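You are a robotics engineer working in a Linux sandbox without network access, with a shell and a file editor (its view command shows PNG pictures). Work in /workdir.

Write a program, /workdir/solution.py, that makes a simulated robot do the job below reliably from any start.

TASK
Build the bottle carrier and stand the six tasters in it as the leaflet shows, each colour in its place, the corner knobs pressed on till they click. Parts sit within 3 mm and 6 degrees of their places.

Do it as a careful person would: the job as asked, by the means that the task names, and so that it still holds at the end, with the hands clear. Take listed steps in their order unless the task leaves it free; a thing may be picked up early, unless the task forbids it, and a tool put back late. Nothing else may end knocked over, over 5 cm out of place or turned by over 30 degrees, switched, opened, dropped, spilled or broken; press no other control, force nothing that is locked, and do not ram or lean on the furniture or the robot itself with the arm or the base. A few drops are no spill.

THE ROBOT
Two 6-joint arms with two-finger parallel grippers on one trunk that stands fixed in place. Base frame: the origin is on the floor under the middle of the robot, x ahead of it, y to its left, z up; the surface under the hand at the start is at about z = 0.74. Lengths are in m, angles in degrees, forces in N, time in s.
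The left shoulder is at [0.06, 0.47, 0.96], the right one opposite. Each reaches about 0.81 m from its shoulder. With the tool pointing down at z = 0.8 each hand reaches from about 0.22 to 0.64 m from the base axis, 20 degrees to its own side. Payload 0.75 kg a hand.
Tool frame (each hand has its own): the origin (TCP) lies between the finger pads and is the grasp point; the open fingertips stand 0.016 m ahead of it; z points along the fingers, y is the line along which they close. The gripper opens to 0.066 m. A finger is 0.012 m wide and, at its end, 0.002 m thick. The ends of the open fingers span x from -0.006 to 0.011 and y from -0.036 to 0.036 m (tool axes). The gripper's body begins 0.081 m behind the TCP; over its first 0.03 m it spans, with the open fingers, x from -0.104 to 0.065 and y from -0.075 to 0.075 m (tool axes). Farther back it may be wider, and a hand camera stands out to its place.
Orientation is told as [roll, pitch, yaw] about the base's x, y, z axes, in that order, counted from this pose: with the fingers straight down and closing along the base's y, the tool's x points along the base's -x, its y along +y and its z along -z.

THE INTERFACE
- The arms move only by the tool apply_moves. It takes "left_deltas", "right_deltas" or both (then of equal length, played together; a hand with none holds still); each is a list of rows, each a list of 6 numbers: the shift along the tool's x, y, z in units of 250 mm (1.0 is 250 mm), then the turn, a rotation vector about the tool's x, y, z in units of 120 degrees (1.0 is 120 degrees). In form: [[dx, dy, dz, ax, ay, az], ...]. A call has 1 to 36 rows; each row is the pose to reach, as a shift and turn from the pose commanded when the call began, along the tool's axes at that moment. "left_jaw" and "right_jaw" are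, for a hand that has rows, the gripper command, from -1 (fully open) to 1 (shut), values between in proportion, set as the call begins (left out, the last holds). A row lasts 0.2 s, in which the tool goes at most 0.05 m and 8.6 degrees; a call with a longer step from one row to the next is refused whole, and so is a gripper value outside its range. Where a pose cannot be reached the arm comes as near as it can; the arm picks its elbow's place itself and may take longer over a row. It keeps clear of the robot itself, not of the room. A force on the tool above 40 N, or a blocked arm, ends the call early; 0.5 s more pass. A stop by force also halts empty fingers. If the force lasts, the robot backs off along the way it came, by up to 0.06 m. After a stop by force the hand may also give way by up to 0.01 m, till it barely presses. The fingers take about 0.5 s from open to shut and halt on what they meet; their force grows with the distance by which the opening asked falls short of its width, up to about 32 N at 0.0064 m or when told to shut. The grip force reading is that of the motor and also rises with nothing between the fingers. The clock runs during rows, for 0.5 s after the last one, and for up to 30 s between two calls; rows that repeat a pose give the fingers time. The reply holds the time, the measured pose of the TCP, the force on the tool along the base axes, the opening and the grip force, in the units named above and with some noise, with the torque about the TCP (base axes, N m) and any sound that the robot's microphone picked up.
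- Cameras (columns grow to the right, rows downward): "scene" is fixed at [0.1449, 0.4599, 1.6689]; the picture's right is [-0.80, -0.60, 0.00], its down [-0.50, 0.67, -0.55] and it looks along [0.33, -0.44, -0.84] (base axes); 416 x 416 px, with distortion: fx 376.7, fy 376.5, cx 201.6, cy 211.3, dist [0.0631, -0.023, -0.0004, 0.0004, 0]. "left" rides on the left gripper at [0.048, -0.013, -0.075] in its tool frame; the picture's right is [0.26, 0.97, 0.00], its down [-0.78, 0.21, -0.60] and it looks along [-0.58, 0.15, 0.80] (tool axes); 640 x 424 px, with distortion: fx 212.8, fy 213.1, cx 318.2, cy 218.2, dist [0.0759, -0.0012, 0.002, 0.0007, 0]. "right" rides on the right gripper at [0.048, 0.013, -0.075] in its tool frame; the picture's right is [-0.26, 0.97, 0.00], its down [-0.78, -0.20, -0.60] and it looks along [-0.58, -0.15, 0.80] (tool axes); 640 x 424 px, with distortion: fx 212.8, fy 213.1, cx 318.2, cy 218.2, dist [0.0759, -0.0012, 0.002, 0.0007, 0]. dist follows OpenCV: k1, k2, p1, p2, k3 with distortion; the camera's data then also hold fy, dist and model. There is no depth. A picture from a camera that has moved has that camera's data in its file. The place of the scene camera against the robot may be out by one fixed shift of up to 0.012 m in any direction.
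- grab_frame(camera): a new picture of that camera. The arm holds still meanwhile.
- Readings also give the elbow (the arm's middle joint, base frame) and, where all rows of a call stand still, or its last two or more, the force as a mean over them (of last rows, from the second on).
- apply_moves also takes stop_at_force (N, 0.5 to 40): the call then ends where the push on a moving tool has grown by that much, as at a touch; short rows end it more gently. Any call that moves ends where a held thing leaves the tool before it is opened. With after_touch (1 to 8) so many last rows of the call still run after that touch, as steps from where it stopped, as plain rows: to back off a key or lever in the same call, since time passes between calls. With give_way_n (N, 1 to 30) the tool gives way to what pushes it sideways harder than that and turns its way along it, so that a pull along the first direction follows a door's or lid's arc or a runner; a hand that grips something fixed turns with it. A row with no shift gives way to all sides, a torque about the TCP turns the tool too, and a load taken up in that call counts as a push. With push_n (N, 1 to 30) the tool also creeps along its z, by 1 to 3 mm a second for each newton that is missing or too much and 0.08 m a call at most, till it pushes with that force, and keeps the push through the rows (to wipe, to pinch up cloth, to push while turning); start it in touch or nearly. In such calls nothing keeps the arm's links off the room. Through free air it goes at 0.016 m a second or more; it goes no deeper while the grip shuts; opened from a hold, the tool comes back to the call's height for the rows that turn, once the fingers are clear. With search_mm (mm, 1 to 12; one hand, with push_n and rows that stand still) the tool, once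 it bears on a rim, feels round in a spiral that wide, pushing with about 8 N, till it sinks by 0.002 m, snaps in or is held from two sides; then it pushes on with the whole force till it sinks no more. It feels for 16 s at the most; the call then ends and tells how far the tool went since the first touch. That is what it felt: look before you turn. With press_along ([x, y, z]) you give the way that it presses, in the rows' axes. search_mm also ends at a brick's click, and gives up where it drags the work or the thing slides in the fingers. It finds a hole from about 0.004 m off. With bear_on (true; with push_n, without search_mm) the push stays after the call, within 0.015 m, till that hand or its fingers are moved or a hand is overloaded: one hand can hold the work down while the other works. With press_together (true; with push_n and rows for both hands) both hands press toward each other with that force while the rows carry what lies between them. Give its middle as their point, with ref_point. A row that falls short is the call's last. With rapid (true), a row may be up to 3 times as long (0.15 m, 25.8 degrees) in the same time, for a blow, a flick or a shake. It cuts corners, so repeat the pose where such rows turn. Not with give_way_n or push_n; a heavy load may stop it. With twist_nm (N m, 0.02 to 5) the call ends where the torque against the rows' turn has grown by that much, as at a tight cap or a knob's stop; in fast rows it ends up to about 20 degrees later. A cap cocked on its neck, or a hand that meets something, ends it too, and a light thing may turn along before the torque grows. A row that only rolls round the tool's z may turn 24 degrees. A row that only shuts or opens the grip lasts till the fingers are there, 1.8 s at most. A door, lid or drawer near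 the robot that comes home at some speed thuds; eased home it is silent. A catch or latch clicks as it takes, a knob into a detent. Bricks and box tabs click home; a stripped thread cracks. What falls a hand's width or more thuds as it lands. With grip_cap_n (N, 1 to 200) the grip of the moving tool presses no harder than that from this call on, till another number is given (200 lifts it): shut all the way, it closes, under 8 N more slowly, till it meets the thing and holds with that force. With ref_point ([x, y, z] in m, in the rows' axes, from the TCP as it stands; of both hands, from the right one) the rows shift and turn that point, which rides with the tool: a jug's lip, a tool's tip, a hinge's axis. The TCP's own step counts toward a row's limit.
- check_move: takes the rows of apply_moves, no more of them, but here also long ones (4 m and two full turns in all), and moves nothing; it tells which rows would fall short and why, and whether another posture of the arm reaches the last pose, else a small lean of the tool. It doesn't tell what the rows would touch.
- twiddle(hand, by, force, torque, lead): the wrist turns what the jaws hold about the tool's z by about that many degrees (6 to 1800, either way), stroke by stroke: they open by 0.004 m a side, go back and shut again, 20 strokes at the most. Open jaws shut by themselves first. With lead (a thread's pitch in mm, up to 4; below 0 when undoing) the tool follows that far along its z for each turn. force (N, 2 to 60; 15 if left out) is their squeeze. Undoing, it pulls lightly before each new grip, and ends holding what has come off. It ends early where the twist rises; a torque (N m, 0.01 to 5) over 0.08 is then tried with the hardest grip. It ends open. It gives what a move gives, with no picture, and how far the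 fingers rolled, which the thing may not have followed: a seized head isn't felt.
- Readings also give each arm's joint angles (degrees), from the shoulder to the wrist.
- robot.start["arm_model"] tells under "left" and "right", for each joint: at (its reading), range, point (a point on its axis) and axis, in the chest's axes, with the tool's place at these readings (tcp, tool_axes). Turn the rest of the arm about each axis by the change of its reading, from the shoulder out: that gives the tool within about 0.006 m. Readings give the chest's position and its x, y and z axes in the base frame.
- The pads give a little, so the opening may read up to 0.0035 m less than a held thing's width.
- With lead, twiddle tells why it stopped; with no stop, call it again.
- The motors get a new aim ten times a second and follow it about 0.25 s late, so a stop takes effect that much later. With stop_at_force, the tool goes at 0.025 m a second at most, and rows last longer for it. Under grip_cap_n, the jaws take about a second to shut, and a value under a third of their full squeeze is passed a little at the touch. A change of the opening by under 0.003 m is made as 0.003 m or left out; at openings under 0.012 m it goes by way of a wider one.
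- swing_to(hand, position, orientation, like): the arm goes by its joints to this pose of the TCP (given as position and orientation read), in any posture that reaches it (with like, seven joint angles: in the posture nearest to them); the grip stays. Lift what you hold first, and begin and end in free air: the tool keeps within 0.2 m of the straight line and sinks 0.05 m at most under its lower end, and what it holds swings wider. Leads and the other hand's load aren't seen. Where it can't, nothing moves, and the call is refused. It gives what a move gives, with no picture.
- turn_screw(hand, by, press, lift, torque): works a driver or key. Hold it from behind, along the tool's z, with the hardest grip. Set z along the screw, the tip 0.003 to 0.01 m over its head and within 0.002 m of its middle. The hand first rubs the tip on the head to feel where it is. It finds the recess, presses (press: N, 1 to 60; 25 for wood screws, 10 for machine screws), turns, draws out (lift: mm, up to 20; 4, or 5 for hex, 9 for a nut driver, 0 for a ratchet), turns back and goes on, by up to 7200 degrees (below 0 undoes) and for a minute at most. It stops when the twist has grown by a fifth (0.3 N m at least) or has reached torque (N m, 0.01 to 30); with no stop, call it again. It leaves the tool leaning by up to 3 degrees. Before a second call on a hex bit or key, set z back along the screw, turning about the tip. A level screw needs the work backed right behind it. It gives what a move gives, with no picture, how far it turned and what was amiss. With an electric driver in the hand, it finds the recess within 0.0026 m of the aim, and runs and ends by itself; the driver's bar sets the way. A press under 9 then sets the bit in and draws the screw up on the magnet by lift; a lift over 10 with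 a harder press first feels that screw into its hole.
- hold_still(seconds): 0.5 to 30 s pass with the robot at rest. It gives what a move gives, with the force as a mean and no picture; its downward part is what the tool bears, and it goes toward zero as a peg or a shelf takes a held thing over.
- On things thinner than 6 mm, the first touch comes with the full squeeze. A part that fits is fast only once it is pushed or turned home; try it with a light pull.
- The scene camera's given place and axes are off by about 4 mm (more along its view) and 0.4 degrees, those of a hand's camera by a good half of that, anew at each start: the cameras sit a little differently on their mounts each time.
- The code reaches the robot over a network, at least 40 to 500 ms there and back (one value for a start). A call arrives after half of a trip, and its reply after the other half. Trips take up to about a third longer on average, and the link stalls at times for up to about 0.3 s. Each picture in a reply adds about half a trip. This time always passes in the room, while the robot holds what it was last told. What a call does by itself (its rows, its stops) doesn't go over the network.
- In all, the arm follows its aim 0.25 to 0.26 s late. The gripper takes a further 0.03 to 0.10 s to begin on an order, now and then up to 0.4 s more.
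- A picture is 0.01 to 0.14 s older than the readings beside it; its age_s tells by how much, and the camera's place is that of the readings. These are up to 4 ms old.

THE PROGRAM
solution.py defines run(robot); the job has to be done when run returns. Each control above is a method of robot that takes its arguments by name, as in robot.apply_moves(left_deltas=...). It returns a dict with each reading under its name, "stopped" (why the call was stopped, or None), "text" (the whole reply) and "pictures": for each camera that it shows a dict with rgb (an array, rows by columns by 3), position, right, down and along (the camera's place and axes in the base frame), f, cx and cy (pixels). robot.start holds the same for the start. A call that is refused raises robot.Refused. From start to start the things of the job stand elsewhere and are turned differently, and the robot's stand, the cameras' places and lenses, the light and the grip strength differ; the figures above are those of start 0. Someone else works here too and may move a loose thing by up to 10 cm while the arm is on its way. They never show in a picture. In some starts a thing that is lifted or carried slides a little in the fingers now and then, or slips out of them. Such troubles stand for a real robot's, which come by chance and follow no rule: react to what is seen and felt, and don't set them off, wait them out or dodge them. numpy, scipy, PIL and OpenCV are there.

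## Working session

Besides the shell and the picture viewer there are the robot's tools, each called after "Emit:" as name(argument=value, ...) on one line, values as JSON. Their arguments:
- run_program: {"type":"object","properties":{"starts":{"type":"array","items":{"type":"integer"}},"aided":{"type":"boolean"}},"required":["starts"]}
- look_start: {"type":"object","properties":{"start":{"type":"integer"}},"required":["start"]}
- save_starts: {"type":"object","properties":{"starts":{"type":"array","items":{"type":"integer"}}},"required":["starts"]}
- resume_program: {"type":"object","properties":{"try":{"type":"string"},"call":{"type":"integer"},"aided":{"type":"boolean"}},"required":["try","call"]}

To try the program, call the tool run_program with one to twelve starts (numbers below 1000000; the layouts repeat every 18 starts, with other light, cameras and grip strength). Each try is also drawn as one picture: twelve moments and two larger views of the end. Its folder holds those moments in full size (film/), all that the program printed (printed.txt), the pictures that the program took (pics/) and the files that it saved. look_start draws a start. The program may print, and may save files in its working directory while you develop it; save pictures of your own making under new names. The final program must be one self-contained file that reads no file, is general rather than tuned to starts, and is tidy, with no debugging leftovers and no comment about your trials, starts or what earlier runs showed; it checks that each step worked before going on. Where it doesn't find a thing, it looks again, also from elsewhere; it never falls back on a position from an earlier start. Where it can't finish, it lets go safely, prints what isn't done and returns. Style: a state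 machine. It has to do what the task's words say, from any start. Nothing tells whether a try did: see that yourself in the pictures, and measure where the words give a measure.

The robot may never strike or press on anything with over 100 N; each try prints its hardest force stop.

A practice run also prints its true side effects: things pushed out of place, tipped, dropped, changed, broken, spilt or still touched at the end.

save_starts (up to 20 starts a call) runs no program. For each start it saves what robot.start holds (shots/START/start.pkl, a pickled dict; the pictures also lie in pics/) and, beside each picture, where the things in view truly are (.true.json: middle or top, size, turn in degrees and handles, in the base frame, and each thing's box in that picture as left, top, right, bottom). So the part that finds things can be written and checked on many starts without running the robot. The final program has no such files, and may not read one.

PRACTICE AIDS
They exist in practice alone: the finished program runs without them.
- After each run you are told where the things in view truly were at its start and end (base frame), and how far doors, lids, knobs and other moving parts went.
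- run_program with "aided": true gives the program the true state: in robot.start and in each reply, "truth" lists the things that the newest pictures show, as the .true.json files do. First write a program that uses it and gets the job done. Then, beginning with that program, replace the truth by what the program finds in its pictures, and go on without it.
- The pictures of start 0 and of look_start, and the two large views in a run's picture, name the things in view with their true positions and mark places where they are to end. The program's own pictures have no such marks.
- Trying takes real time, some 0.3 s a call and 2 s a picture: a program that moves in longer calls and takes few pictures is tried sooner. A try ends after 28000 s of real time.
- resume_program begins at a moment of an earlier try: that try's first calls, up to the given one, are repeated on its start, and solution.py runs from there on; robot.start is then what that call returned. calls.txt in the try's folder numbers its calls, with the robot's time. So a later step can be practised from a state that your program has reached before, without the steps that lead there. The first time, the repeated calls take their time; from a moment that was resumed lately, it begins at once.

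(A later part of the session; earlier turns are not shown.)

View /workdir/v/sc0.png

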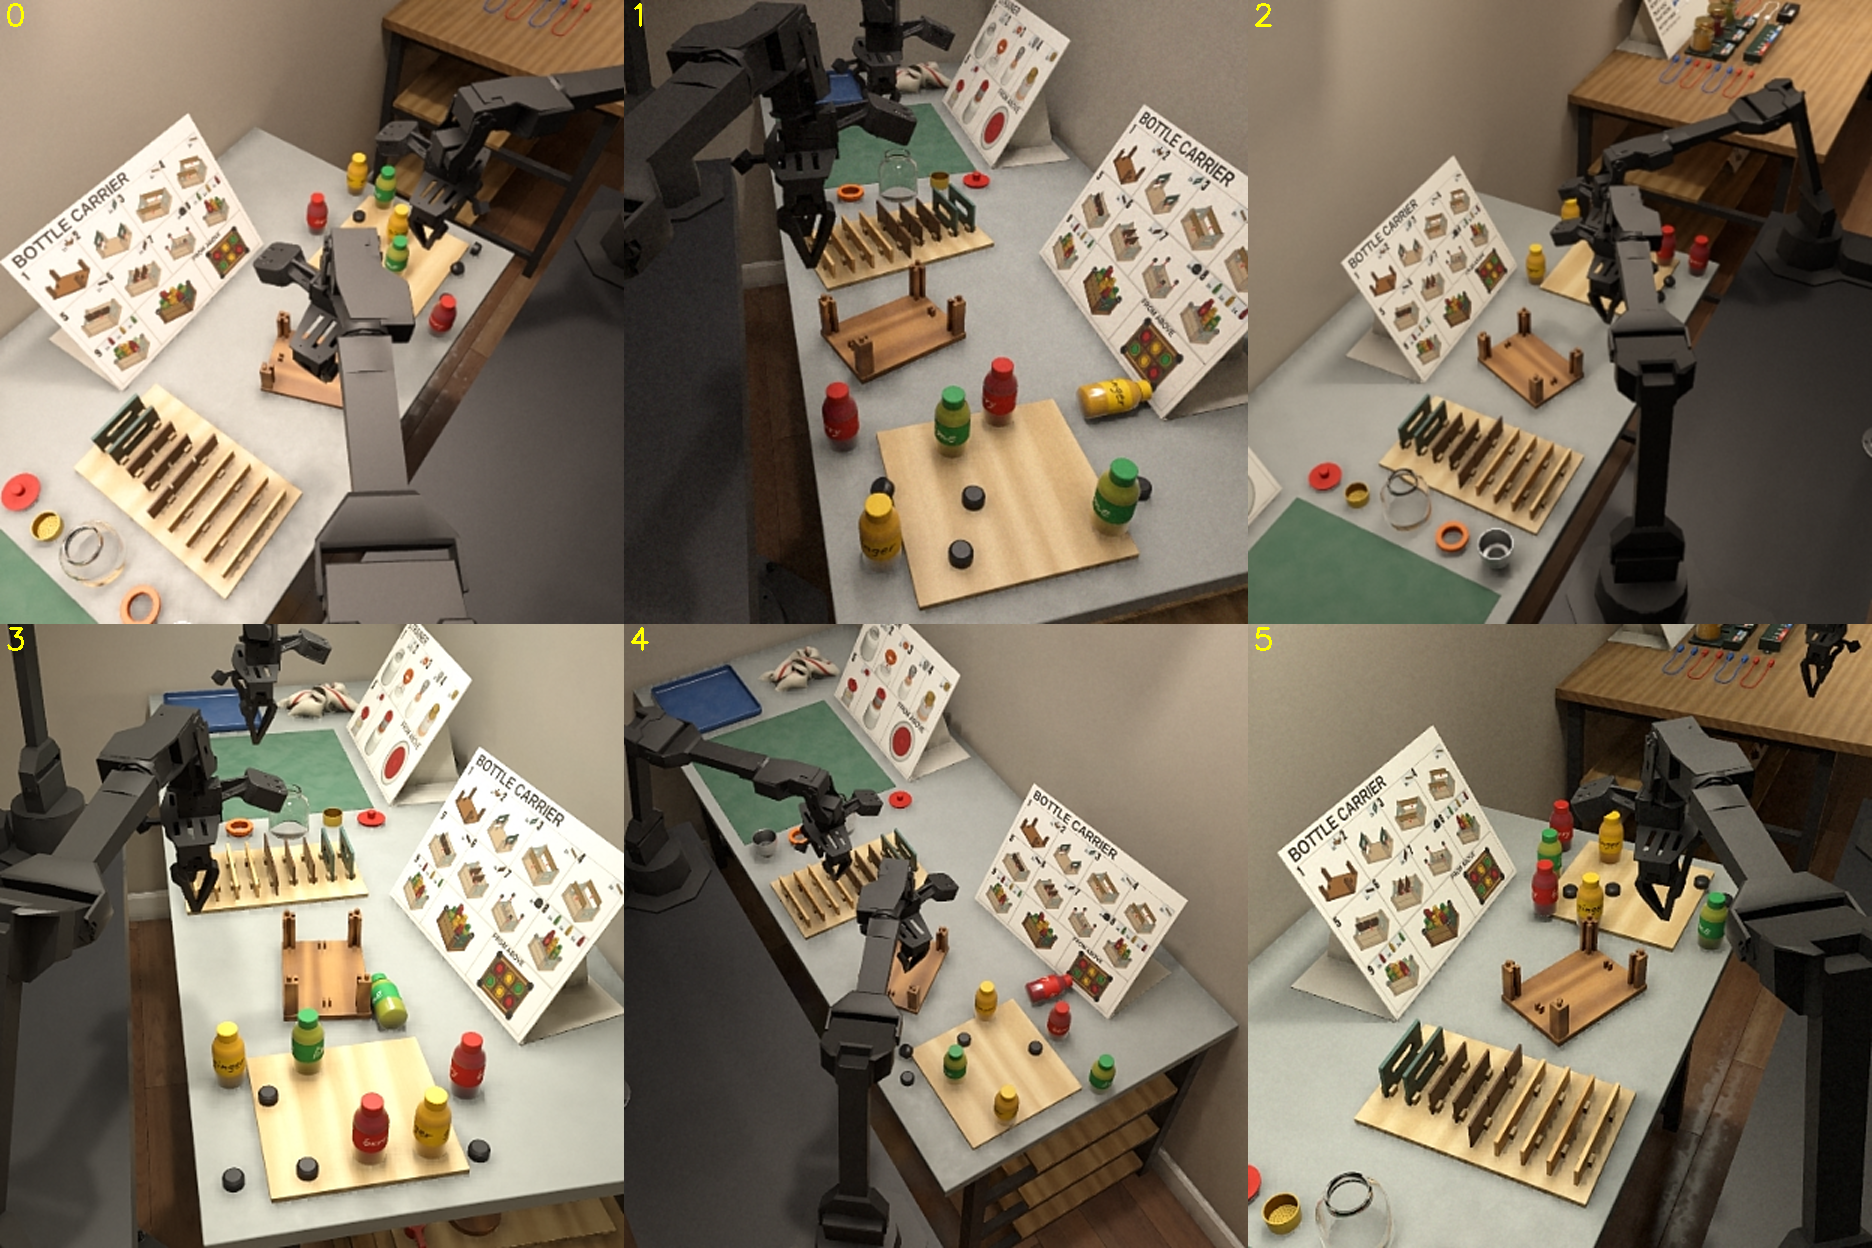

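View /workdir/v/sc1.png

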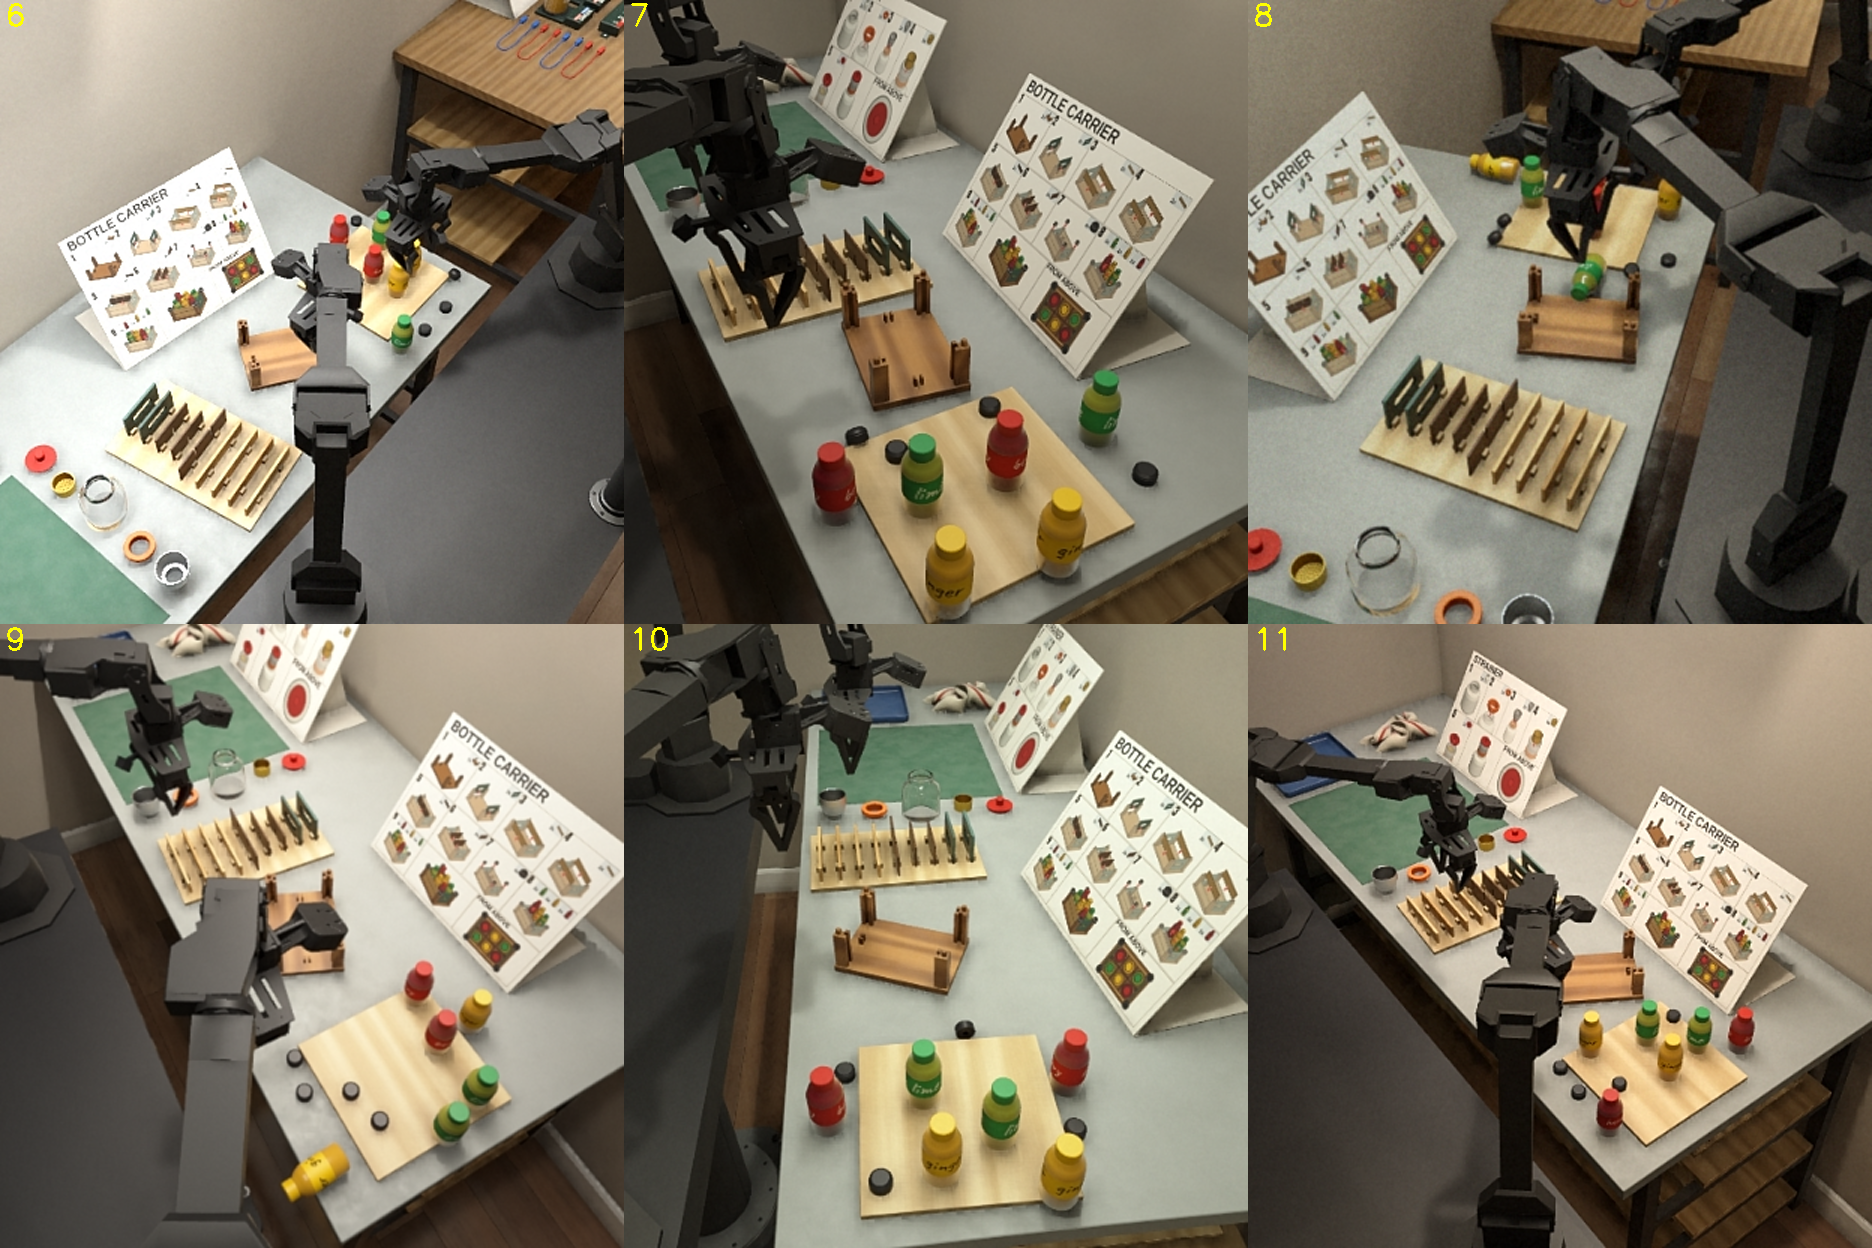

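View /workdir/v/sc2.png

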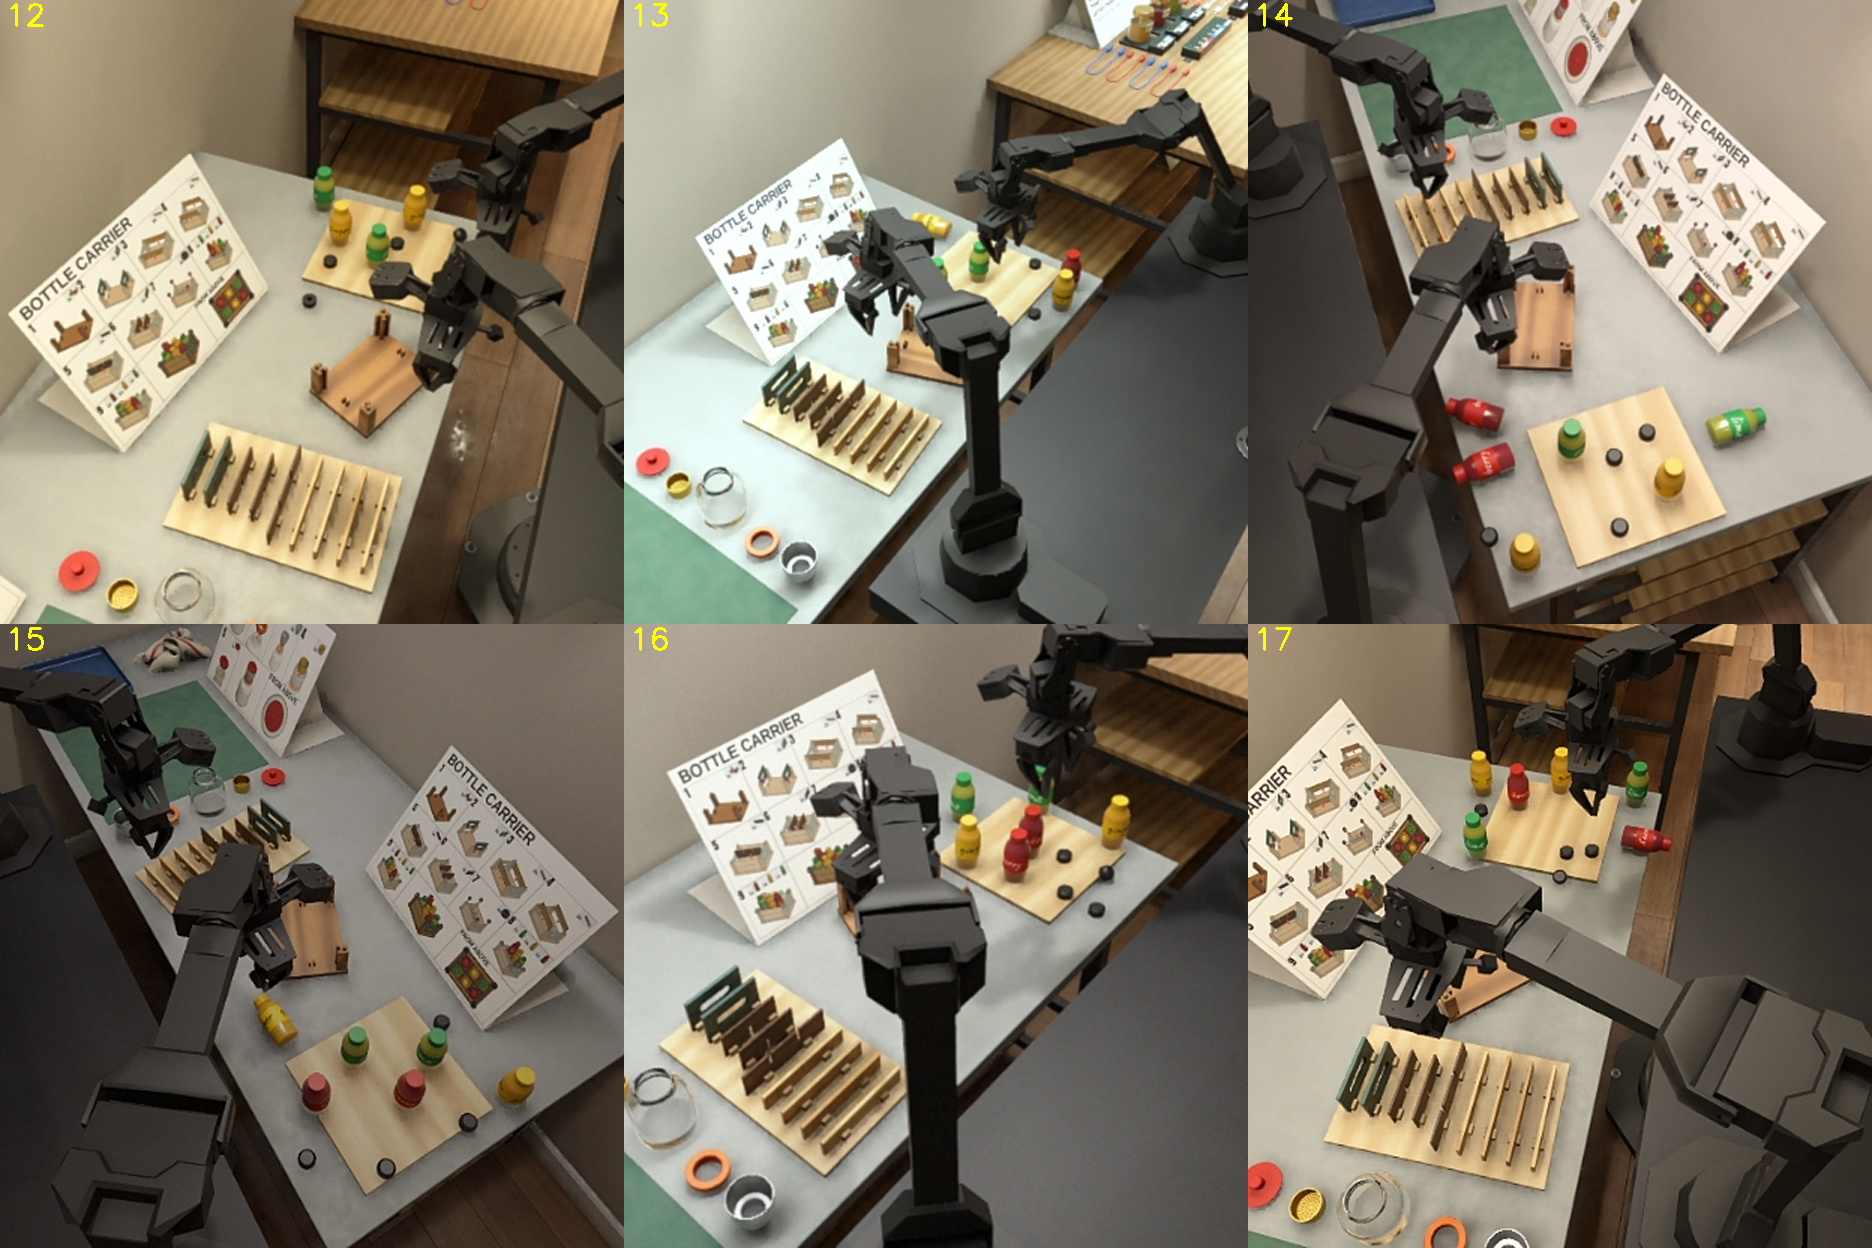

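```bash
cd /workdir
cat > solution.py <<'EOF'
import numpy as np, pickle
from scipy.spatial.transform import Rotation as Rot
R0=np.diag([-1.,1,-1])
def Rrpy(o): return Rot.from_euler('xyz',o,degrees=True).as_matrix()@R0
def run(robot):
    print(robot.start.get('truth'))
    print([m for m in dir(robot) if not m.startswith('_')])
    log=[]
    def sw(h,p,o,pic=True):
        try:
            r=robot.swing_to(hand=h,position=p,orientation=o)
        except robot.Refused as e:
            print('refused',p,o,e); return
        print('to',p,o,'->',r['t'],r[h+'_position'],r[h+'_orientation'],r[h+'_wrist_force'],r[h+'_joint angles'],r['stopped'])
        if pic:
            g=robot.grab_frame(camera=h); log.append(g); return g
    g=sw('right',[0.3,-0.3,1.05],[0,0,0],False)
    g=sw('left',[0.60,0.10,1.0],[0,-20,0])
    print(g['text'], g.keys())
    sw('left',[0.66,0.16,0.95],[0,-20,0])
    sw('left',[0.66,0.04,0.95],[0,-20,0])
    sw('left',[0.66,-0.04,0.95],[0,-20,0])
    sw('left',[0.66,0.16,0.87],[0,-20,0])
    sw('left',[0.66,0.04,0.87],[0,-20,0])
    sw('left',[0.66,-0.04,0.87],[0,-20,0])
    sw('left',[0.42,0.04,0.95],[0,0,22])
    sw('left',[0.42,0.04,0.87],[0,0,22])
    sw('left',[0.42,0.04,0.87],[0,0,-68])
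    sw('left',[0.47,0.07,0.85],[0,0,22])
    sw('left',[0.47,0.07,0.85],[0,0,-23])
    sw('left',[0.47,0.33,0.95],[0,0,0])
    sw('left',[0.55,0.33,0.86],[0,0,0])
    sw('left',[0.48,0.33,0.85],[0,0,0])
    sw('left',[0.36,0.33,0.84],[0,0,0])
    sw('left',[0.48,0.33,0.86],[0,0,90])
    sw('left',[0.48,0.33,0.86],[0,0,-90])
    sw('right',[0.35,-0.28,0.92],[0,0,0])
    sw('right',[0.32,-0.28,0.82],[0,0,0])
    sw('right',[0.32,-0.28,0.95],[0,0,0],False)
    r=robot.apply_moves(right_deltas=[[0,0,-0.04,0,0,0]],right_jaw=1)
    print(r['text'], r['pictures'].keys())
    print(robot.check_move(right_deltas=[[0,0,-0.04,0,0,0],[-3,0,0,0,0,0]]))
    pickle.dump(log,open('log.pkl','wb'))
EOF
```

```text
(no output)
```

Emit:
run_program(starts=[0], aided=true)

```text
start 0: the program crashed; ended at 2 s after 2 calls; force stops 0; side effects: none; picture: runs/003_start0/film.png
truly, at the start (base frame, m): carrier base middle [0.419, 0.043, 0.782], turned 22.0 degrees; side slat middle [0.332, 0.337, 0.765], turned -90.0 degrees; side slat middle [0.368, 0.337, 0.765], turned -90.0 degrees; side slat middle [0.404, 0.337, 0.765], turned -90.0 degrees; side slat middle [0.44, 0.337, 0.765], turned -90.0 degrees; long divider middle [0.476, 0.337, 0.772], turned -90.0 degrees; short divider middle [0.512, 0.336, 0.772], turned -90.0 degrees; short divider middle [0.548, 0.336, 0.772], turned -90.0 degrees; end board middle [0.584, 0.336, 0.78], turned -90.0 degrees; end board middle [0.62, 0.336, 0.78], turned -90.0 degrees; berry taster bottle middle [0.625, -0.239, 0.788], turned 167.0 degrees; ginger taster bottle middle [0.465, -0.302, 0.798], turned 130.0 degrees; lime taster bottle middle [0.544, -0.379, 0.798], turned 40.0 degrees; lime taster bottle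 middle [0.425, -0.23, 0.798], turned -108.0 degrees; ginger taster bottle middle [0.621, -0.387, 0.788], turned -149.0 degrees; berry taster bottle middle [0.286, -0.166, 0.788], turned 64.0 degrees
truly, at the end (base frame, m): carrier base middle [0.419, 0.043, 0.782], turned 22.0 degrees; side slat middle [0.332, 0.337, 0.765], turned -90.0 degrees; side slat middle [0.368, 0.337, 0.765], turned -90.0 degrees; side slat middle [0.404, 0.337, 0.765], turned -90.0 degrees; side slat middle [0.44, 0.337, 0.765], turned -90.0 degrees; long divider middle [0.476, 0.337, 0.772], turned -90.0 degrees; short divider middle [0.512, 0.336, 0.772], turned -90.0 degrees; short divider middle [0.548, 0.336, 0.772], turned -90.0 degrees; end board middle [0.584, 0.336, 0.78], turned -90.0 degrees; end board middle [0.62, 0.336, 0.78], turned -90.0 degrees; berry taster bottle middle [0.625, -0.239, 0.788], turned 167.0 degrees; ginger taster bottle middle [0.465, -0.302, 0.798], turned 130.0 degrees; lime taster bottle middle [0.544, -0.379, 0.798], turned 40.0 degrees; lime taster bottle middle [0.425, -0.23, 0.798], turned -108.0 degrees; ginger taster bottle middle [0.621, -0.387, 0.788], turned -149.0 degrees; berry taster bottle middle [0.286, -0.166, 0.788], turned 64.0 degrees
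ntre': [0.404, 0.337, 0.765], 'size': [0.151, 0.006, 0.03], 'yaw': -90.0, 'tilt': 0, 'foot_top_z': [0.75, 0.78]}, {'name': 'side slat', 'centre': [0.44, 0.337, 0.765], 'size': [0.151, 0.006, 0.03], 'yaw': -90.0, 'tilt': 0, 'foot_top_z': [0.75, 0.78]}, {'name': 'long divider', 'centre': [0.476, 0.337, 0.772], 'size': [0.153, 0.004, 0.044], 'yaw': -90.0, 'tilt': 0, 'foot_top_z': [0.75, 0.794]}, {'name': 'short divider', 'centre': [0.512, 0.336, 0.772], 'size': [0.1, 0.004, 0.044], 'yaw': -90.0, 'tilt': 0, 'foot_top_z': [0.75, 0.794]}, {'name': 'short divider', 'centre': [0.548, 0.336, 0.772], 'size': [0.1, 0.004, 0.044], 'yaw': -90.0, 'tilt': 0, 'foot_top_z': [0.75, 0.794]}, {'name': 'end board', 'centre': [0.584, 0.336, 0.78], 'size': [0.098, 0.006, 0.06], 'yaw': -90.0, 'tilt': 0, 'foot_top_z': [0.75, 0.81]}, {'name': 'end board', 'centre': [0.62, 0.336, 0.78], 'size': [0.098, 0.006, 0.06], 'yaw': -90.0, 'tilt': 0, 'foot_top_z': [0.75, 0.81]}, {'name': 'berry taster bottle', 'centre': [0.625, -0.239, 0.788], 'size': [0.044, 0.044, 0.096], 'yaw': 167.0, 'tilt': 0, 'foot_top_z': [0.74, 0.836]}, {'name': 'ginger taster bottle', 'centre': [0.465, -0.302, 0.798], 'size': [0.044, 0.044, 0.096], 'yaw': 130.0, 'tilt': 0, 'foot_top_z': [0.75, 0.846]}, {'name': 'lime taster bottle', 'centre': [0.544, -0.379, 0.798], 'size': [0.044, 0.044, 0.096], 'yaw': 40.0, 'tilt': 0, 'foot_top_z': [0.75, 0.846]}, {'name': 'lime taster bottle', 'centre': [0.425, -0.23, 0.798], 'size': [0.044, 0.044, 0.096], 'yaw': -108.0, 'tilt': 0, 'foot_top_z': [0.75, 0.846]}, {'name': 'ginger taster bottle', 'centre': [0.621, -0.387, 0.788], 'size': [0.044, 0.044, 0.096], 'yaw': -149.0, 'tilt': 0, 'foot_top_z': [0.74, 0.836]}, {'name': 'berry taster bottle', 'centre': [0.286, -0.166, 0.788], 'size': [0.044, 0.044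, 0.096], 'yaw': 64.0, 'tilt': 0, 'foot_top_z': [0.74, 0.836]}]
['Refused', 'start']
to [0.3, -0.3, 1.05] [0, 0, 0] -> 1.6 [0.3004, -0.2976, 1.0443] [-0.7, 0.8, -0.1] [5.6, 4.6, 3.6] [35.7, -11.2, 0.0, 105.3, -0.1, 86.9, 35.8] None
refused [0.6, 0.1, 1.0] [0, -20, 0] it found no way there; nothing moved
Traceback (most recent call last):
  File "solution.py", line 19, in run
    print(g['text'], g.keys())
          ~^^^^^^^^
TypeError: 'NoneType' object is not subscriptable
```

```bash
cd /workdir; python3 -c "
import json,pickle,numpy as np
for i in range(18):
    seen={}
    for c in ['scene','left','right']:
        for t in json.load(open(f'shots/{i}/pics/000_{c}.true.json'))['things']:
            seen[(t['name'],tuple(t['centre']))]=t
    dl=lambda p:np.hypot(p[0]-.06,p[1]-.47); dr=lambda p:np.hypot(p[0]-.06,p[1]+.47)
    s=f'{i}: '
    for t in seen.values():
        if 'base' in t['name']: s+=f\"base {t['centre'][:2]} yaw {t['yaw']} L{dl(t['centre']):.2f} R{dr(t['centre']):.2f} \"
    e=[t for t in seen.values() if 'end' in t['name']]
    if e:
        e=max(e,key=lambda t:t['centre'][0]); s+=f\"end {e['centre'][:2]} {e['yaw']} L{dl(e['centre']):.2f} \"
    s+=' bottles R '+' '.join(f\"{dr(t['centre']):.2f}\"+(f\"(lie {t['centre']} {t['yaw']} {t['tilt']})\" if t['tilt']>5 else '') for t in seen.values() if 'bottle' in t['name'])
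    s+=' knobs '+' '.join(f\"{t['centre']},{t['tilt']}\" for t in seen.values() if 'knob' in t['name'])
    print(s)
d=pickle.load(open('shots/0/start.pkl','rb'))
for h in ['left','right']:
    m=d['arm_model'][h];P=np.array(m['point']);print(np.linalg.norm(P[3]-P[1]),np.linalg.norm(P[5]-P[3]),np.linalg.norm(m['tcp']-P[5]), np.degrees(np.arctan2(np.hypot(*(P[3]-P[1])[:2]),(P[3]-P[1])[2])),m['at'])
"
```

```text
0: base [0.419, 0.043] yaw 22.0 L0.56 R0.63 end [0.62, 0.336] -90.0 L0.58  bottles R 0.61 0.44 0.49 0.44 0.57 0.38 knobs 
1: base [0.396, 0.096] yaw 20.0 L0.50 R0.66 end [0.595, 0.395] -78.0 L0.54  bottles R 0.57 0.32 0.54 0.49 0.69(lie [0.66, -0.122, 0.762] 90.0 90) 0.44 knobs 
2: base [0.48, 0.04] yaw 159.0 L0.60 R0.66 end [0.588, 0.293] -90.0 L0.56  bottles R 0.31 0.56 0.43 0.60 0.23 knobs [0.3, -0.212, 0.748],0
3: base [0.478, 0.111] yaw 82.0 L0.55 R0.72 end [0.585, 0.429] -90.0 L0.53  bottles R 0.65 0.47 0.53 0.71(lie [0.557, 0.031, 0.762] -180.0 90) 0.53 0.47 knobs 
4: base [0.425, 0.033] yaw 38.0 L0.57 R0.62 end [0.588, 0.315] -90.0 L0.55  bottles R 0.67(lie [0.659, -0.166, 0.762] -98.0 90) 0.38 0.56 0.40 0.56 0.59 knobs 
5: base [0.488, 0.016] yaw -114.0 L0.62 R0.65 end [0.638, 0.267] -88.0 L0.61  bottles R 0.64 0.53 0.63 0.39 0.57 0.63 knobs 
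6: base [0.473, 0.071] yaw 55.0 L0.57 R0.68 end [0.593, 0.369] -81.0 L0.54  bottles R 0.57 0.40 0.48 0.44 0.42 0.48 knobs 
7: base [0.532, -0.024] yaw 80.0 L0.68 R0.65 end [0.638, 0.203] -93.0 L0.64  bottles R 0.38 0.35 0.64 0.43 0.47 0.51 knobs 
8: base [0.405, 0.046] yaw 11.0 L0.55 R0.62 end [0.6, 0.283] -96.0 L0.57  bottles R 0.45 0.65(lie [0.693, -0.327, 0.762] -94.0 90) 0.55(lie [0.424, -0.054, 0.765] -8.0 86) 0.57 0.32 0.48 knobs 
9: base [0.504, 0.204] yaw 66.0 L0.52 R0.81 end [0.648, 0.447] -94.0 L0.59  bottles R 0.64 0.38(lie [0.308, -0.186, 0.762] 93.0 90) 0.58 0.51 0.71 0.71 knobs 
10: base [0.425, 0.036] yaw -24.0 L0.57 R0.62 end [0.578, 0.332] -89.0 L0.54  bottles R 0.60 0.39 0.48 0.43 0.51 0.32 knobs 
11: base [0.567, -0.012] yaw -31.0 L0.70 R0.68 end [0.655, 0.324] -94.0 L0.61  bottles R 0.64 0.49 0.58 0.55 0.49 0.34 knobs 
12: base [0.479, 0.083] yaw 66.0 L0.57 R0.69 end [0.682, 0.354] -87.0 L0.63  bottles R 0.50 0.49 0.68 0.58 0.64 0.44 knobs 
13: base [0.409, 0.088] yaw 20.0 L0.52 R0.66 end [0.604, 0.346] -85.0 L0.56  bottles R 0.71(lie [0.641, -0.066, 0.78] 74.0 62) 0.64(lie [0.661, -0.236, 0.762] -86.0 90) 0.52 0.62 0.35 0.32 knobs 
14: base [0.45, 0.026] yaw 68.0 L0.59 R0.63 end [0.589, 0.336] -87.0 L0.55  bottles R 0.42(lie [0.29, -0.114, 0.762] -128.0 90) 0.25 0.66(lie [0.692, -0.28, 0.762] -90.0 90) 0.43 0.49 0.34(lie [0.276, -0.208, 0.762] 93.0 90) knobs 
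15: base [0.503, 0.011] yaw 66.0 L0.64 R0.65 end [0.594, 0.294] -80.0 L0.56  bottles R 0.34 0.56 0.51 0.44 0.46(lie [0.355, -0.12, 0.762] 2.0 90) 0.43 knobs 
16: base [0.523, 0.001] yaw 68.0 L0.66 R0.66 end [0.598, 0.333] -88.0 L0.56  bottles R 0.47 0.32 0.47 0.60 0.56 0.45 knobs 
17: base [0.49, 0.146] yaw -134.0 L0.54 R0.75 end [0.603, 0.385] -88.0 L0.55  bottles R 0.52 0.43 0.28 0.63 0.59 0.33(lie [0.258, -0.211, 0.762] -88.0 90) knobs 
0.3058307701981604 0.3000432135543145 0.19974388601406554 23.670990546311277 [51.01, 12.45, 0.0, 76.41, 0.05, 92.35, 50.85]
0.30583686828111484 0.29994389475366884 0.1997502941174305 27.734645354239305 [51.95, 16.5, 0.0, 71.12, 0.03, 93.68, 51.6]
```

```bash
cd /workdir; cat > solution.py <<'EOF'
import numpy as np, pickle
from scipy.spatial.transform import Rotation as Rot
R0=np.diag([-1.,1,-1])
SH={'left':np.array([.06,.47,.96]),'right':np.array([.06,-.47,.96])}
def Rrpy(o): return Rot.from_euler('xyz',o,degrees=True).as_matrix()@R0
def rpy(R): return Rot.from_matrix(R@R0).as_euler('xyz',degrees=True).tolist()
def fit(h,p,o):
    R=Rrpy(o); p=np.array(p)
    d=p-SH[h]; d[2]=0; d/=np.linalg.norm(d); ax=np.cross(d,[0,0,1])
    for t in range(0,70,2):
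        Q=Rot.from_rotvec(ax*np.radians(t)).as_matrix()@R
        if np.linalg.norm(p-0.2*Q[:,2]-SH[h])<0.585: return rpy(Q)
    return o
def run(robot):
    log=[]
    def sw(h,p,o,pic=True):
        o=fit(h,p,o)
        try:
            r=robot.swing_to(hand=h,position=p,orientation=o)
        except robot.Refused as e:
            print('refused',p,o,e); return
        print(len(log),'to',p,np.round(o,1),'->',r['t'],r[h+'_position'],r[h+'_orientation'],r[h+'_wrist_force'],r['stopped'])
        if pic:
            g=robot.grab_frame(camera=h); log.append((r,g)); return g
    g=sw('right',[0.3,-0.3,1.05],[0,0,0],False)
    g=sw('left',[0.60,0.15,0.98],[0,-20,0])
    print(g['text'], g.keys())
    sw('left',[0.68,0.18,0.93],[0,-25,0])
    sw('left',[0.68,0.06,0.93],[0,-25,0])
    sw('left',[0.68,0.18,0.85],[0,-25,0])
    sw('left',[0.68,0.06,0.85],[0,-25,0])
    sw('left',[0.42,0.04,0.95],[0,0,22])
    sw('left',[0.42,0.04,0.87],[0,0,22])
    sw('left',[0.42,0.04,0.87],[0,0,-68])
    sw('left',[0.47,0.10,0.85],[0,0,22])
    sw('left',[0.47,0.10,0.85],[0,0,-23])
    sw('left',[0.47,0.33,0.95],[0,0,0])
    sw('left',[0.55,0.33,0.86],[0,0,0])
    sw('left',[0.48,0.33,0.85],[0,0,0])
    sw('left',[0.36,0.33,0.84],[0,0,0])
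    sw('left',[0.48,0.33,0.86],[0,0,90])
    sw('left',[0.48,0.33,0.86],[0,0,-90])
    sw('right',[0.35,-0.28,0.92],[0,0,0])
    sw('right',[0.32,-0.28,0.82],[0,0,0])
    sw('right',[0.32,-0.28,0.95],[0,0,0],False)
    sw('right',[0.55,-0.1,0.95],[0,-25,0],False)
    sw('right',[0.68,-0.08,0.93],[0,-25,0])
    sw('right',[0.68,-0.08,0.86],[0,-25,0])
    sw('right',[0.55,-0.1,0.95],[0,-25,0],False)
    r=robot.apply_moves(right_deltas=[[0,0,-0.04,0,0,0]],right_jaw=1)
    print(r['text'], r['pictures'].keys())
    print(robot.check_move(right_deltas=[[0,0,-0.04,0,0,0],[-3,0,0,0,0,0]]))
    pickle.dump(log,open('log.pkl','wb'))
EOF
```

```text
(no output)
```

Emit:
run_program(starts=[0])

```text
start 0: the program ran to its end; ended at 56 s after 46 calls; force stops 0; side effects: none; picture: runs/004_start0/film.png
truly, at the start (base frame, m): carrier base middle [0.419, 0.043, 0.782], turned 22.0 degrees; side slat middle [0.332, 0.337, 0.765], turned -90.0 degrees; side slat middle [0.368, 0.337, 0.765], turned -90.0 degrees; side slat middle [0.404, 0.337, 0.765], turned -90.0 degrees; side slat middle [0.44, 0.337, 0.765], turned -90.0 degrees; long divider middle [0.476, 0.337, 0.772], turned -90.0 degrees; short divider middle [0.512, 0.336, 0.772], turned -90.0 degrees; short divider middle [0.548, 0.336, 0.772], turned -90.0 degrees; end board middle [0.584, 0.336, 0.78], turned -90.0 degrees; end board middle [0.62, 0.336, 0.78], turned -90.0 degrees; berry taster bottle middle [0.625, -0.239, 0.788], turned 167.0 degrees; ginger taster bottle middle [0.465, -0.302, 0.798], turned 130.0 degrees; lime taster bottle middle [0.544, -0.379, 0.798], turned 40.0 degrees; lime taster bottle middle [0.425, -0.23, 0.798], turned -108.0 degrees; ginger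 taster bottle middle [0.621, -0.387, 0.788], turned -149.0 degrees; berry taster bottle middle [0.286, -0.166, 0.788], turned 64.0 degrees
truly, at the end (base frame, m): carrier base middle [0.42, 0.043, 0.782], turned 21.0 degrees; side slat middle [0.332, 0.337, 0.765], turned -90.0 degrees; side slat middle [0.368, 0.337, 0.765], turned -90.0 degrees; side slat middle [0.404, 0.337, 0.765], turned -90.0 degrees; side slat middle [0.44, 0.337, 0.765], turned -90.0 degrees; long divider middle [0.476, 0.337, 0.772], turned -90.0 degrees; short divider middle [0.512, 0.336, 0.772], turned -90.0 degrees; short divider middle [0.548, 0.336, 0.772], turned -90.0 degrees; end board middle [0.584, 0.336, 0.78], turned -90.0 degrees; end board middle [0.62, 0.336, 0.78], turned -90.0 degrees; berry taster bottle middle [0.625, -0.239, 0.788], turned 167.0 degrees; ginger taster bottle middle [0.465, -0.302, 0.798], turned 130.0 degrees; lime taster bottle middle [0.544, -0.379, 0.798], turned 40.0 degrees; lime taster bottle middle [0.425, -0.23, 0.798], turned -108.0 degrees; ginger taster bottle middle [0.621, -0.387, 0.788], turned -149.0 degrees; berry taster bottle middle [0.286, -0.166, 0.788], turned 64.0 degrees
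one
11 to [0.55, 0.33, 0.86] [0. 0. 0.] -> 28.7 [0.5422, 0.33, 0.8512] [0.5, 1.6, 0.1] [-9.5, 1.9, 0.9] None
12 to [0.48, 0.33, 0.85] [0. 0. 0.] -> 30.7 [0.4767, 0.3331, 0.8356] [0.6, 1.9, 0.0] [8.5, -2.1, -4.0] None
13 to [0.36, 0.33, 0.84] [0. 0. 0.] -> 32.9 [0.3582, 0.3327, 0.8316] [0.6, 1.4, 0.1] [6.4, -2.7, -1.3] None
14 to [0.48, 0.33, 0.86] [ 0.  0. 90.] -> 35.6 [0.4739, 0.3292, 0.8528] [1.3, -0.4, 89.1] [-6.6, 1.9, 1.0] None
15 to [0.48, 0.33, 0.86] [  0.   0. -90.] -> 39.5 [0.4759, 0.3302, 0.853] [-0.9, 0.3, -90.0] [-1.0, -0.8, 0.8] None
16 to [0.35, -0.28, 0.92] [0. 0. 0.] -> 41.6 [0.3483, -0.279, 0.919] [-0.3, 0.2, -0.1] [0.3, 0.6, 2.4] None
17 to [0.32, -0.28, 0.82] [0. 0. 0.] -> 43.6 [0.3208, -0.2817, 0.8193] [-0.2, 0.1, 0.0] [1.9, 0.8, 3.0] None
18 to [0.32, -0.28, 0.95] [0. 0. 0.] -> 45.7 [0.3165, -0.2842, 0.9385] [-1.2, 1.5, 0.0] [-0.6, -1.3, -4.0] None
18 to [0.55, -0.1, 0.95] [  0. -25.   0.] -> 48.1 [0.5474, -0.1046, 0.9366] [-1.2, -23.7, 0.7] [-10.5, -9.5, -1.3] None
18 to [0.68, -0.08, 0.93] [ 26.  -49.9 -16.3] -> 49.9 [0.6752, -0.0814, 0.9118] [23.2, -48.3, -14.2] [-13.0, -9.6, 1.1] None
19 to [0.68, -0.08, 0.86] [ 23.7 -48.6 -14.6] -> 51.7 [0.677, -0.0798, 0.8502] [22.5, -47.8, -13.6] [2.3, 1.3, 2.4] None
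20 to [0.55, -0.1, 0.95] [  0. -25.   0.] -> 54.1 [0.5505, -0.1021, 0.9251] [-1.3, -23.4, 0.1] [12.5, 10.9, 0.2] None
t: 55.8
left_position: [0.476, 0.3306, 0.8525]
left_orientation: [-1.0, 0.3, -90.0]
left_wrist_force: [-1.9, 0.3, 0.6]
left_ft_torque: [0.06, 0.02, 0.04]
left_gripper_width: 0.0659
left_gripper_force: 0.2
left_joint angles: [18.5, 25.7, 0.0, 94.8, 0.0, 60.5, -71.5]
left_elbow: [0.234, 0.412, 1.204]
right_position: [0.544, -0.1042, 0.9314]
right_orientation: [-2.1, -22.6, 0.4]
right_wrist_force: [0.8, 0.7, -3.6]
right_ft_torque: [0.08, -0.07, -0.06]
right_gripper_width: 0.0
right_gripper_force: 24.4
right_joint angles: [42.5, 44.5, 0.0, 48.7, -17.4, 71.9, 45.7]
right_elbow: [0.2461, -0.2991, 1.1321]
right joints allow a turn about the tool's z of: [130.0, -220.0]
chest position: [-0.0, 0.0001, 0.9599]
chest axes: [[1.0, 0.0, 0.0], [0.0, 1.0, 0.0], [0.0, 0.0, 1.0]] dict_keys([])
{'stopped': None, 'text': 'right hand would fall short: row 2 (row 2: the arm is stretched; short by 0.71 m and 0.0 degrees; no clear posture reaches the last pose from here)', 'right hand would fall short': 'row 2 (row 2: the arm is stretched; short by 0.71 m and 0.0 degrees; no clear posture reaches the last pose from here)', 'pictures': {}}
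```

```bash
cd /workdir; ls runs/004_start0 runs/004_start0/pics | head -80 | tr '\n' ' '; head -c 2500 runs/004_start0/printed.txt; python3 -c "
import pickle,cv2,numpy as np
L=pickle.load(open('runs/004_start0/log.pkl','rb'))
ims=[list(g['pictures'].values())[0]['rgb'][::-1,::-1,::-1] for r,g in L]
for i,im in enumerate(ims): cv2.imwrite(f'v/e{i}.png',im)
cv2.imwrite('v/a.png',np.vstack([np.hstack([ims[0],ims[1]]),np.hstack([ims[2],ims[3]]),np.hstack([ims[4],ims[18]])]))
"
```

```text
runs/004_start0: calls.txt film film.png log.pkl pics printed.txt solution.py  runs/004_start0/pics: 000_left.json 000_left.png 000_right.json 000_right.png 000_scene.json 000_scene.png 003_left.json 003_left.png 006_left.json 006_left.png 008_left.json 008_left.png 010_left.json 010_left.png 013_left.json 013_left.png 015_left.json 015_left.png 017_left.json 017_left.png 020_left.json 020_left.png 022_left.json 022_left.png 024_left.json 024_left.png 027_left.json 027_left.png 029_left.json 029_left.png 032_left.json 032_left.png 034_left.json 034_left.png 036_left.json 036_left.png 039_left.json 039_left.png 042_right.json 042_right.png 044_right.json 044_right.png 049_right.json 049_right.png 051_right.json 051_right.png 0 to [0.3, -0.3, 1.05] [0. 0. 0.] -> 1.6 [0.3004, -0.2976, 1.0443] [-0.7, 0.8, -0.1] [5.6, 4.6, 3.6] None
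0 to [0.6, 0.15, 0.98] [ -4.6 -26.8   1.8] -> 3.3 [0.5964, 0.153, 0.9661] [-3.8, -25.1, 2.0] [-11.3, 7.9, -1.9] None
taken dict_keys(['stopped', 'text', 'taken', 'pictures'])
1 to [0.68, 0.18, 0.93] [ -7.4 -37.5   3.9] -> 5.3 [0.6763, 0.1829, 0.9167] [-6.4, -35.9, 3.7] [-8.9, 4.6, 1.0] None
2 to [0.68, 0.06, 0.93] [-34.3 -53.   22.7] -> 7.6 [0.6746, 0.0592, 0.9127] [-31.7, -51.7, 20.2] [-8.2, 7.1, 2.2] None
3 to [0.68, 0.18, 0.85] [ -5.1 -34.    2.5] -> 9.8 [0.6787, 0.183, 0.8399] [-4.6, -33.3, 2.7] [-3.0, 2.2, 2.6] None
4 to [0.68, 0.06, 0.85] [-31.6 -51.8  20.5] -> 12.0 [0.6752, 0.0635, 0.8328] [-28.6, -50.6, 18.5] [-8.8, 7.7, 4.4] None
5 to [0.42, 0.04, 0.95] [-3.8 -1.2 22. ] -> 14.8 [0.4216, 0.0432, 0.9269] [-1.6, -0.7, 22.4] [9.0, -10.1, 0.1] None
6 to [0.42, 0.04, 0.87] [ 0.  0. 22.] -> 16.6 [0.4205, 0.0434, 0.8646] [0.5, 0.1, 22.4] [1.4, -0.1, 2.4] None
7 to [0.42, 0.04, 0.87] [  0.   0. -68.] -> 19.5 [0.4194, 0.0442, 0.8595] [-0.4, 1.4, -67.3] [-2.6, 4.8, 1.3] None
8 to [0.47, 0.1, 0.85] [ 0.  0. 22.] -> 22.1 [0.4648, 0.1021, 0.8293] [2.2, 1.1, 21.4] [8.7, -7.8, -2.5] None
9 to [0.47, 0.1, 0.85] [  0.   0. -23.] -> 24.3 [0.4641, 0.1035, 0.8277] [0.8, 2.3, -22.6] [6.9, -6.6, -2.9] None
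10 to [0.47, 0.33, 0.95] [0. 0. 0.] -> 26.6 [0.4684, 0.3292, 0.9366] [0.6, 1.8, 0.0] [7.5, -3.1, -0.9] None
11 to [0.55, 0.33, 0.86] [0. 0. 0.] -> 28.7 [0.5422, 0.33, 0.8512] [0.5, 1.6, 0.1] [-9.5, 1.9, 0.9] None
12 to [0.48, 0.33, 0.85] [0. 0. 0.] -> 30.7 [0.4767, 0.3331, 0.8356] [0.6, 1.9, 0.0] [8.5, -2.1, -4.0] None
13 to [0.36, 0.33, 0.84] [0. 0. 0.] -> 32.9 [0.3582, 0.3327, 0.8316] [0.6, 1.4, 0.1] [6.4, -2.7, -1.3] None
14 to [0.48, 0.33, 0.86] [ 0.  0. 90.] -> 35.6 [0.4739, 0.3292, 0.8528] [1.3, -0.4, 89.1] [-6.6, 1.9, 1.0] None
15 to [0.48, 0.33, 0.86] [  0.   0. -90.] -> 39.5 [0.4759, 0.3302, 0.853] [-0.9, 0.3, -90.0] [-1.0, -0.8, 0.8] None
16 to [0.35, -0.28, 0.92] [0. 0. 0.] -> 41.6 [0.3483, -0.279, 0.919] [-0.3, 0.2, -0.1] [0.3, 0.6, 2.4] None
17 to [0.32, -0.28, 0.82] [0. 0. 0.] -> 43.6 [0.3208, -0.2817, 0.8193] [-0.2, 0.1, 0.0] [1.9, 0.8, 3.0] None
18 to [0.32, -0.28, 0.95] [0. 0. 0.] -> 45.7 [0.3165, -0.2842, 0.9385] [-1.2, 1.5, 0.0] [-0.6, -1.3, -4.0] None
18 to [0.55, -0.1, 0.95] [  0. -25.   0.] -> 48.1 [0.5474, -0.1046, 0.9366] [-1.2, -23.7, 0.7] [-10.5, -9.5, -1.3] None
18 to [0.68, -0.08, 0.93] [ 26.  -49.9 -16.3] -> 49.9 [0.6752, -0.0814, 0.91
```

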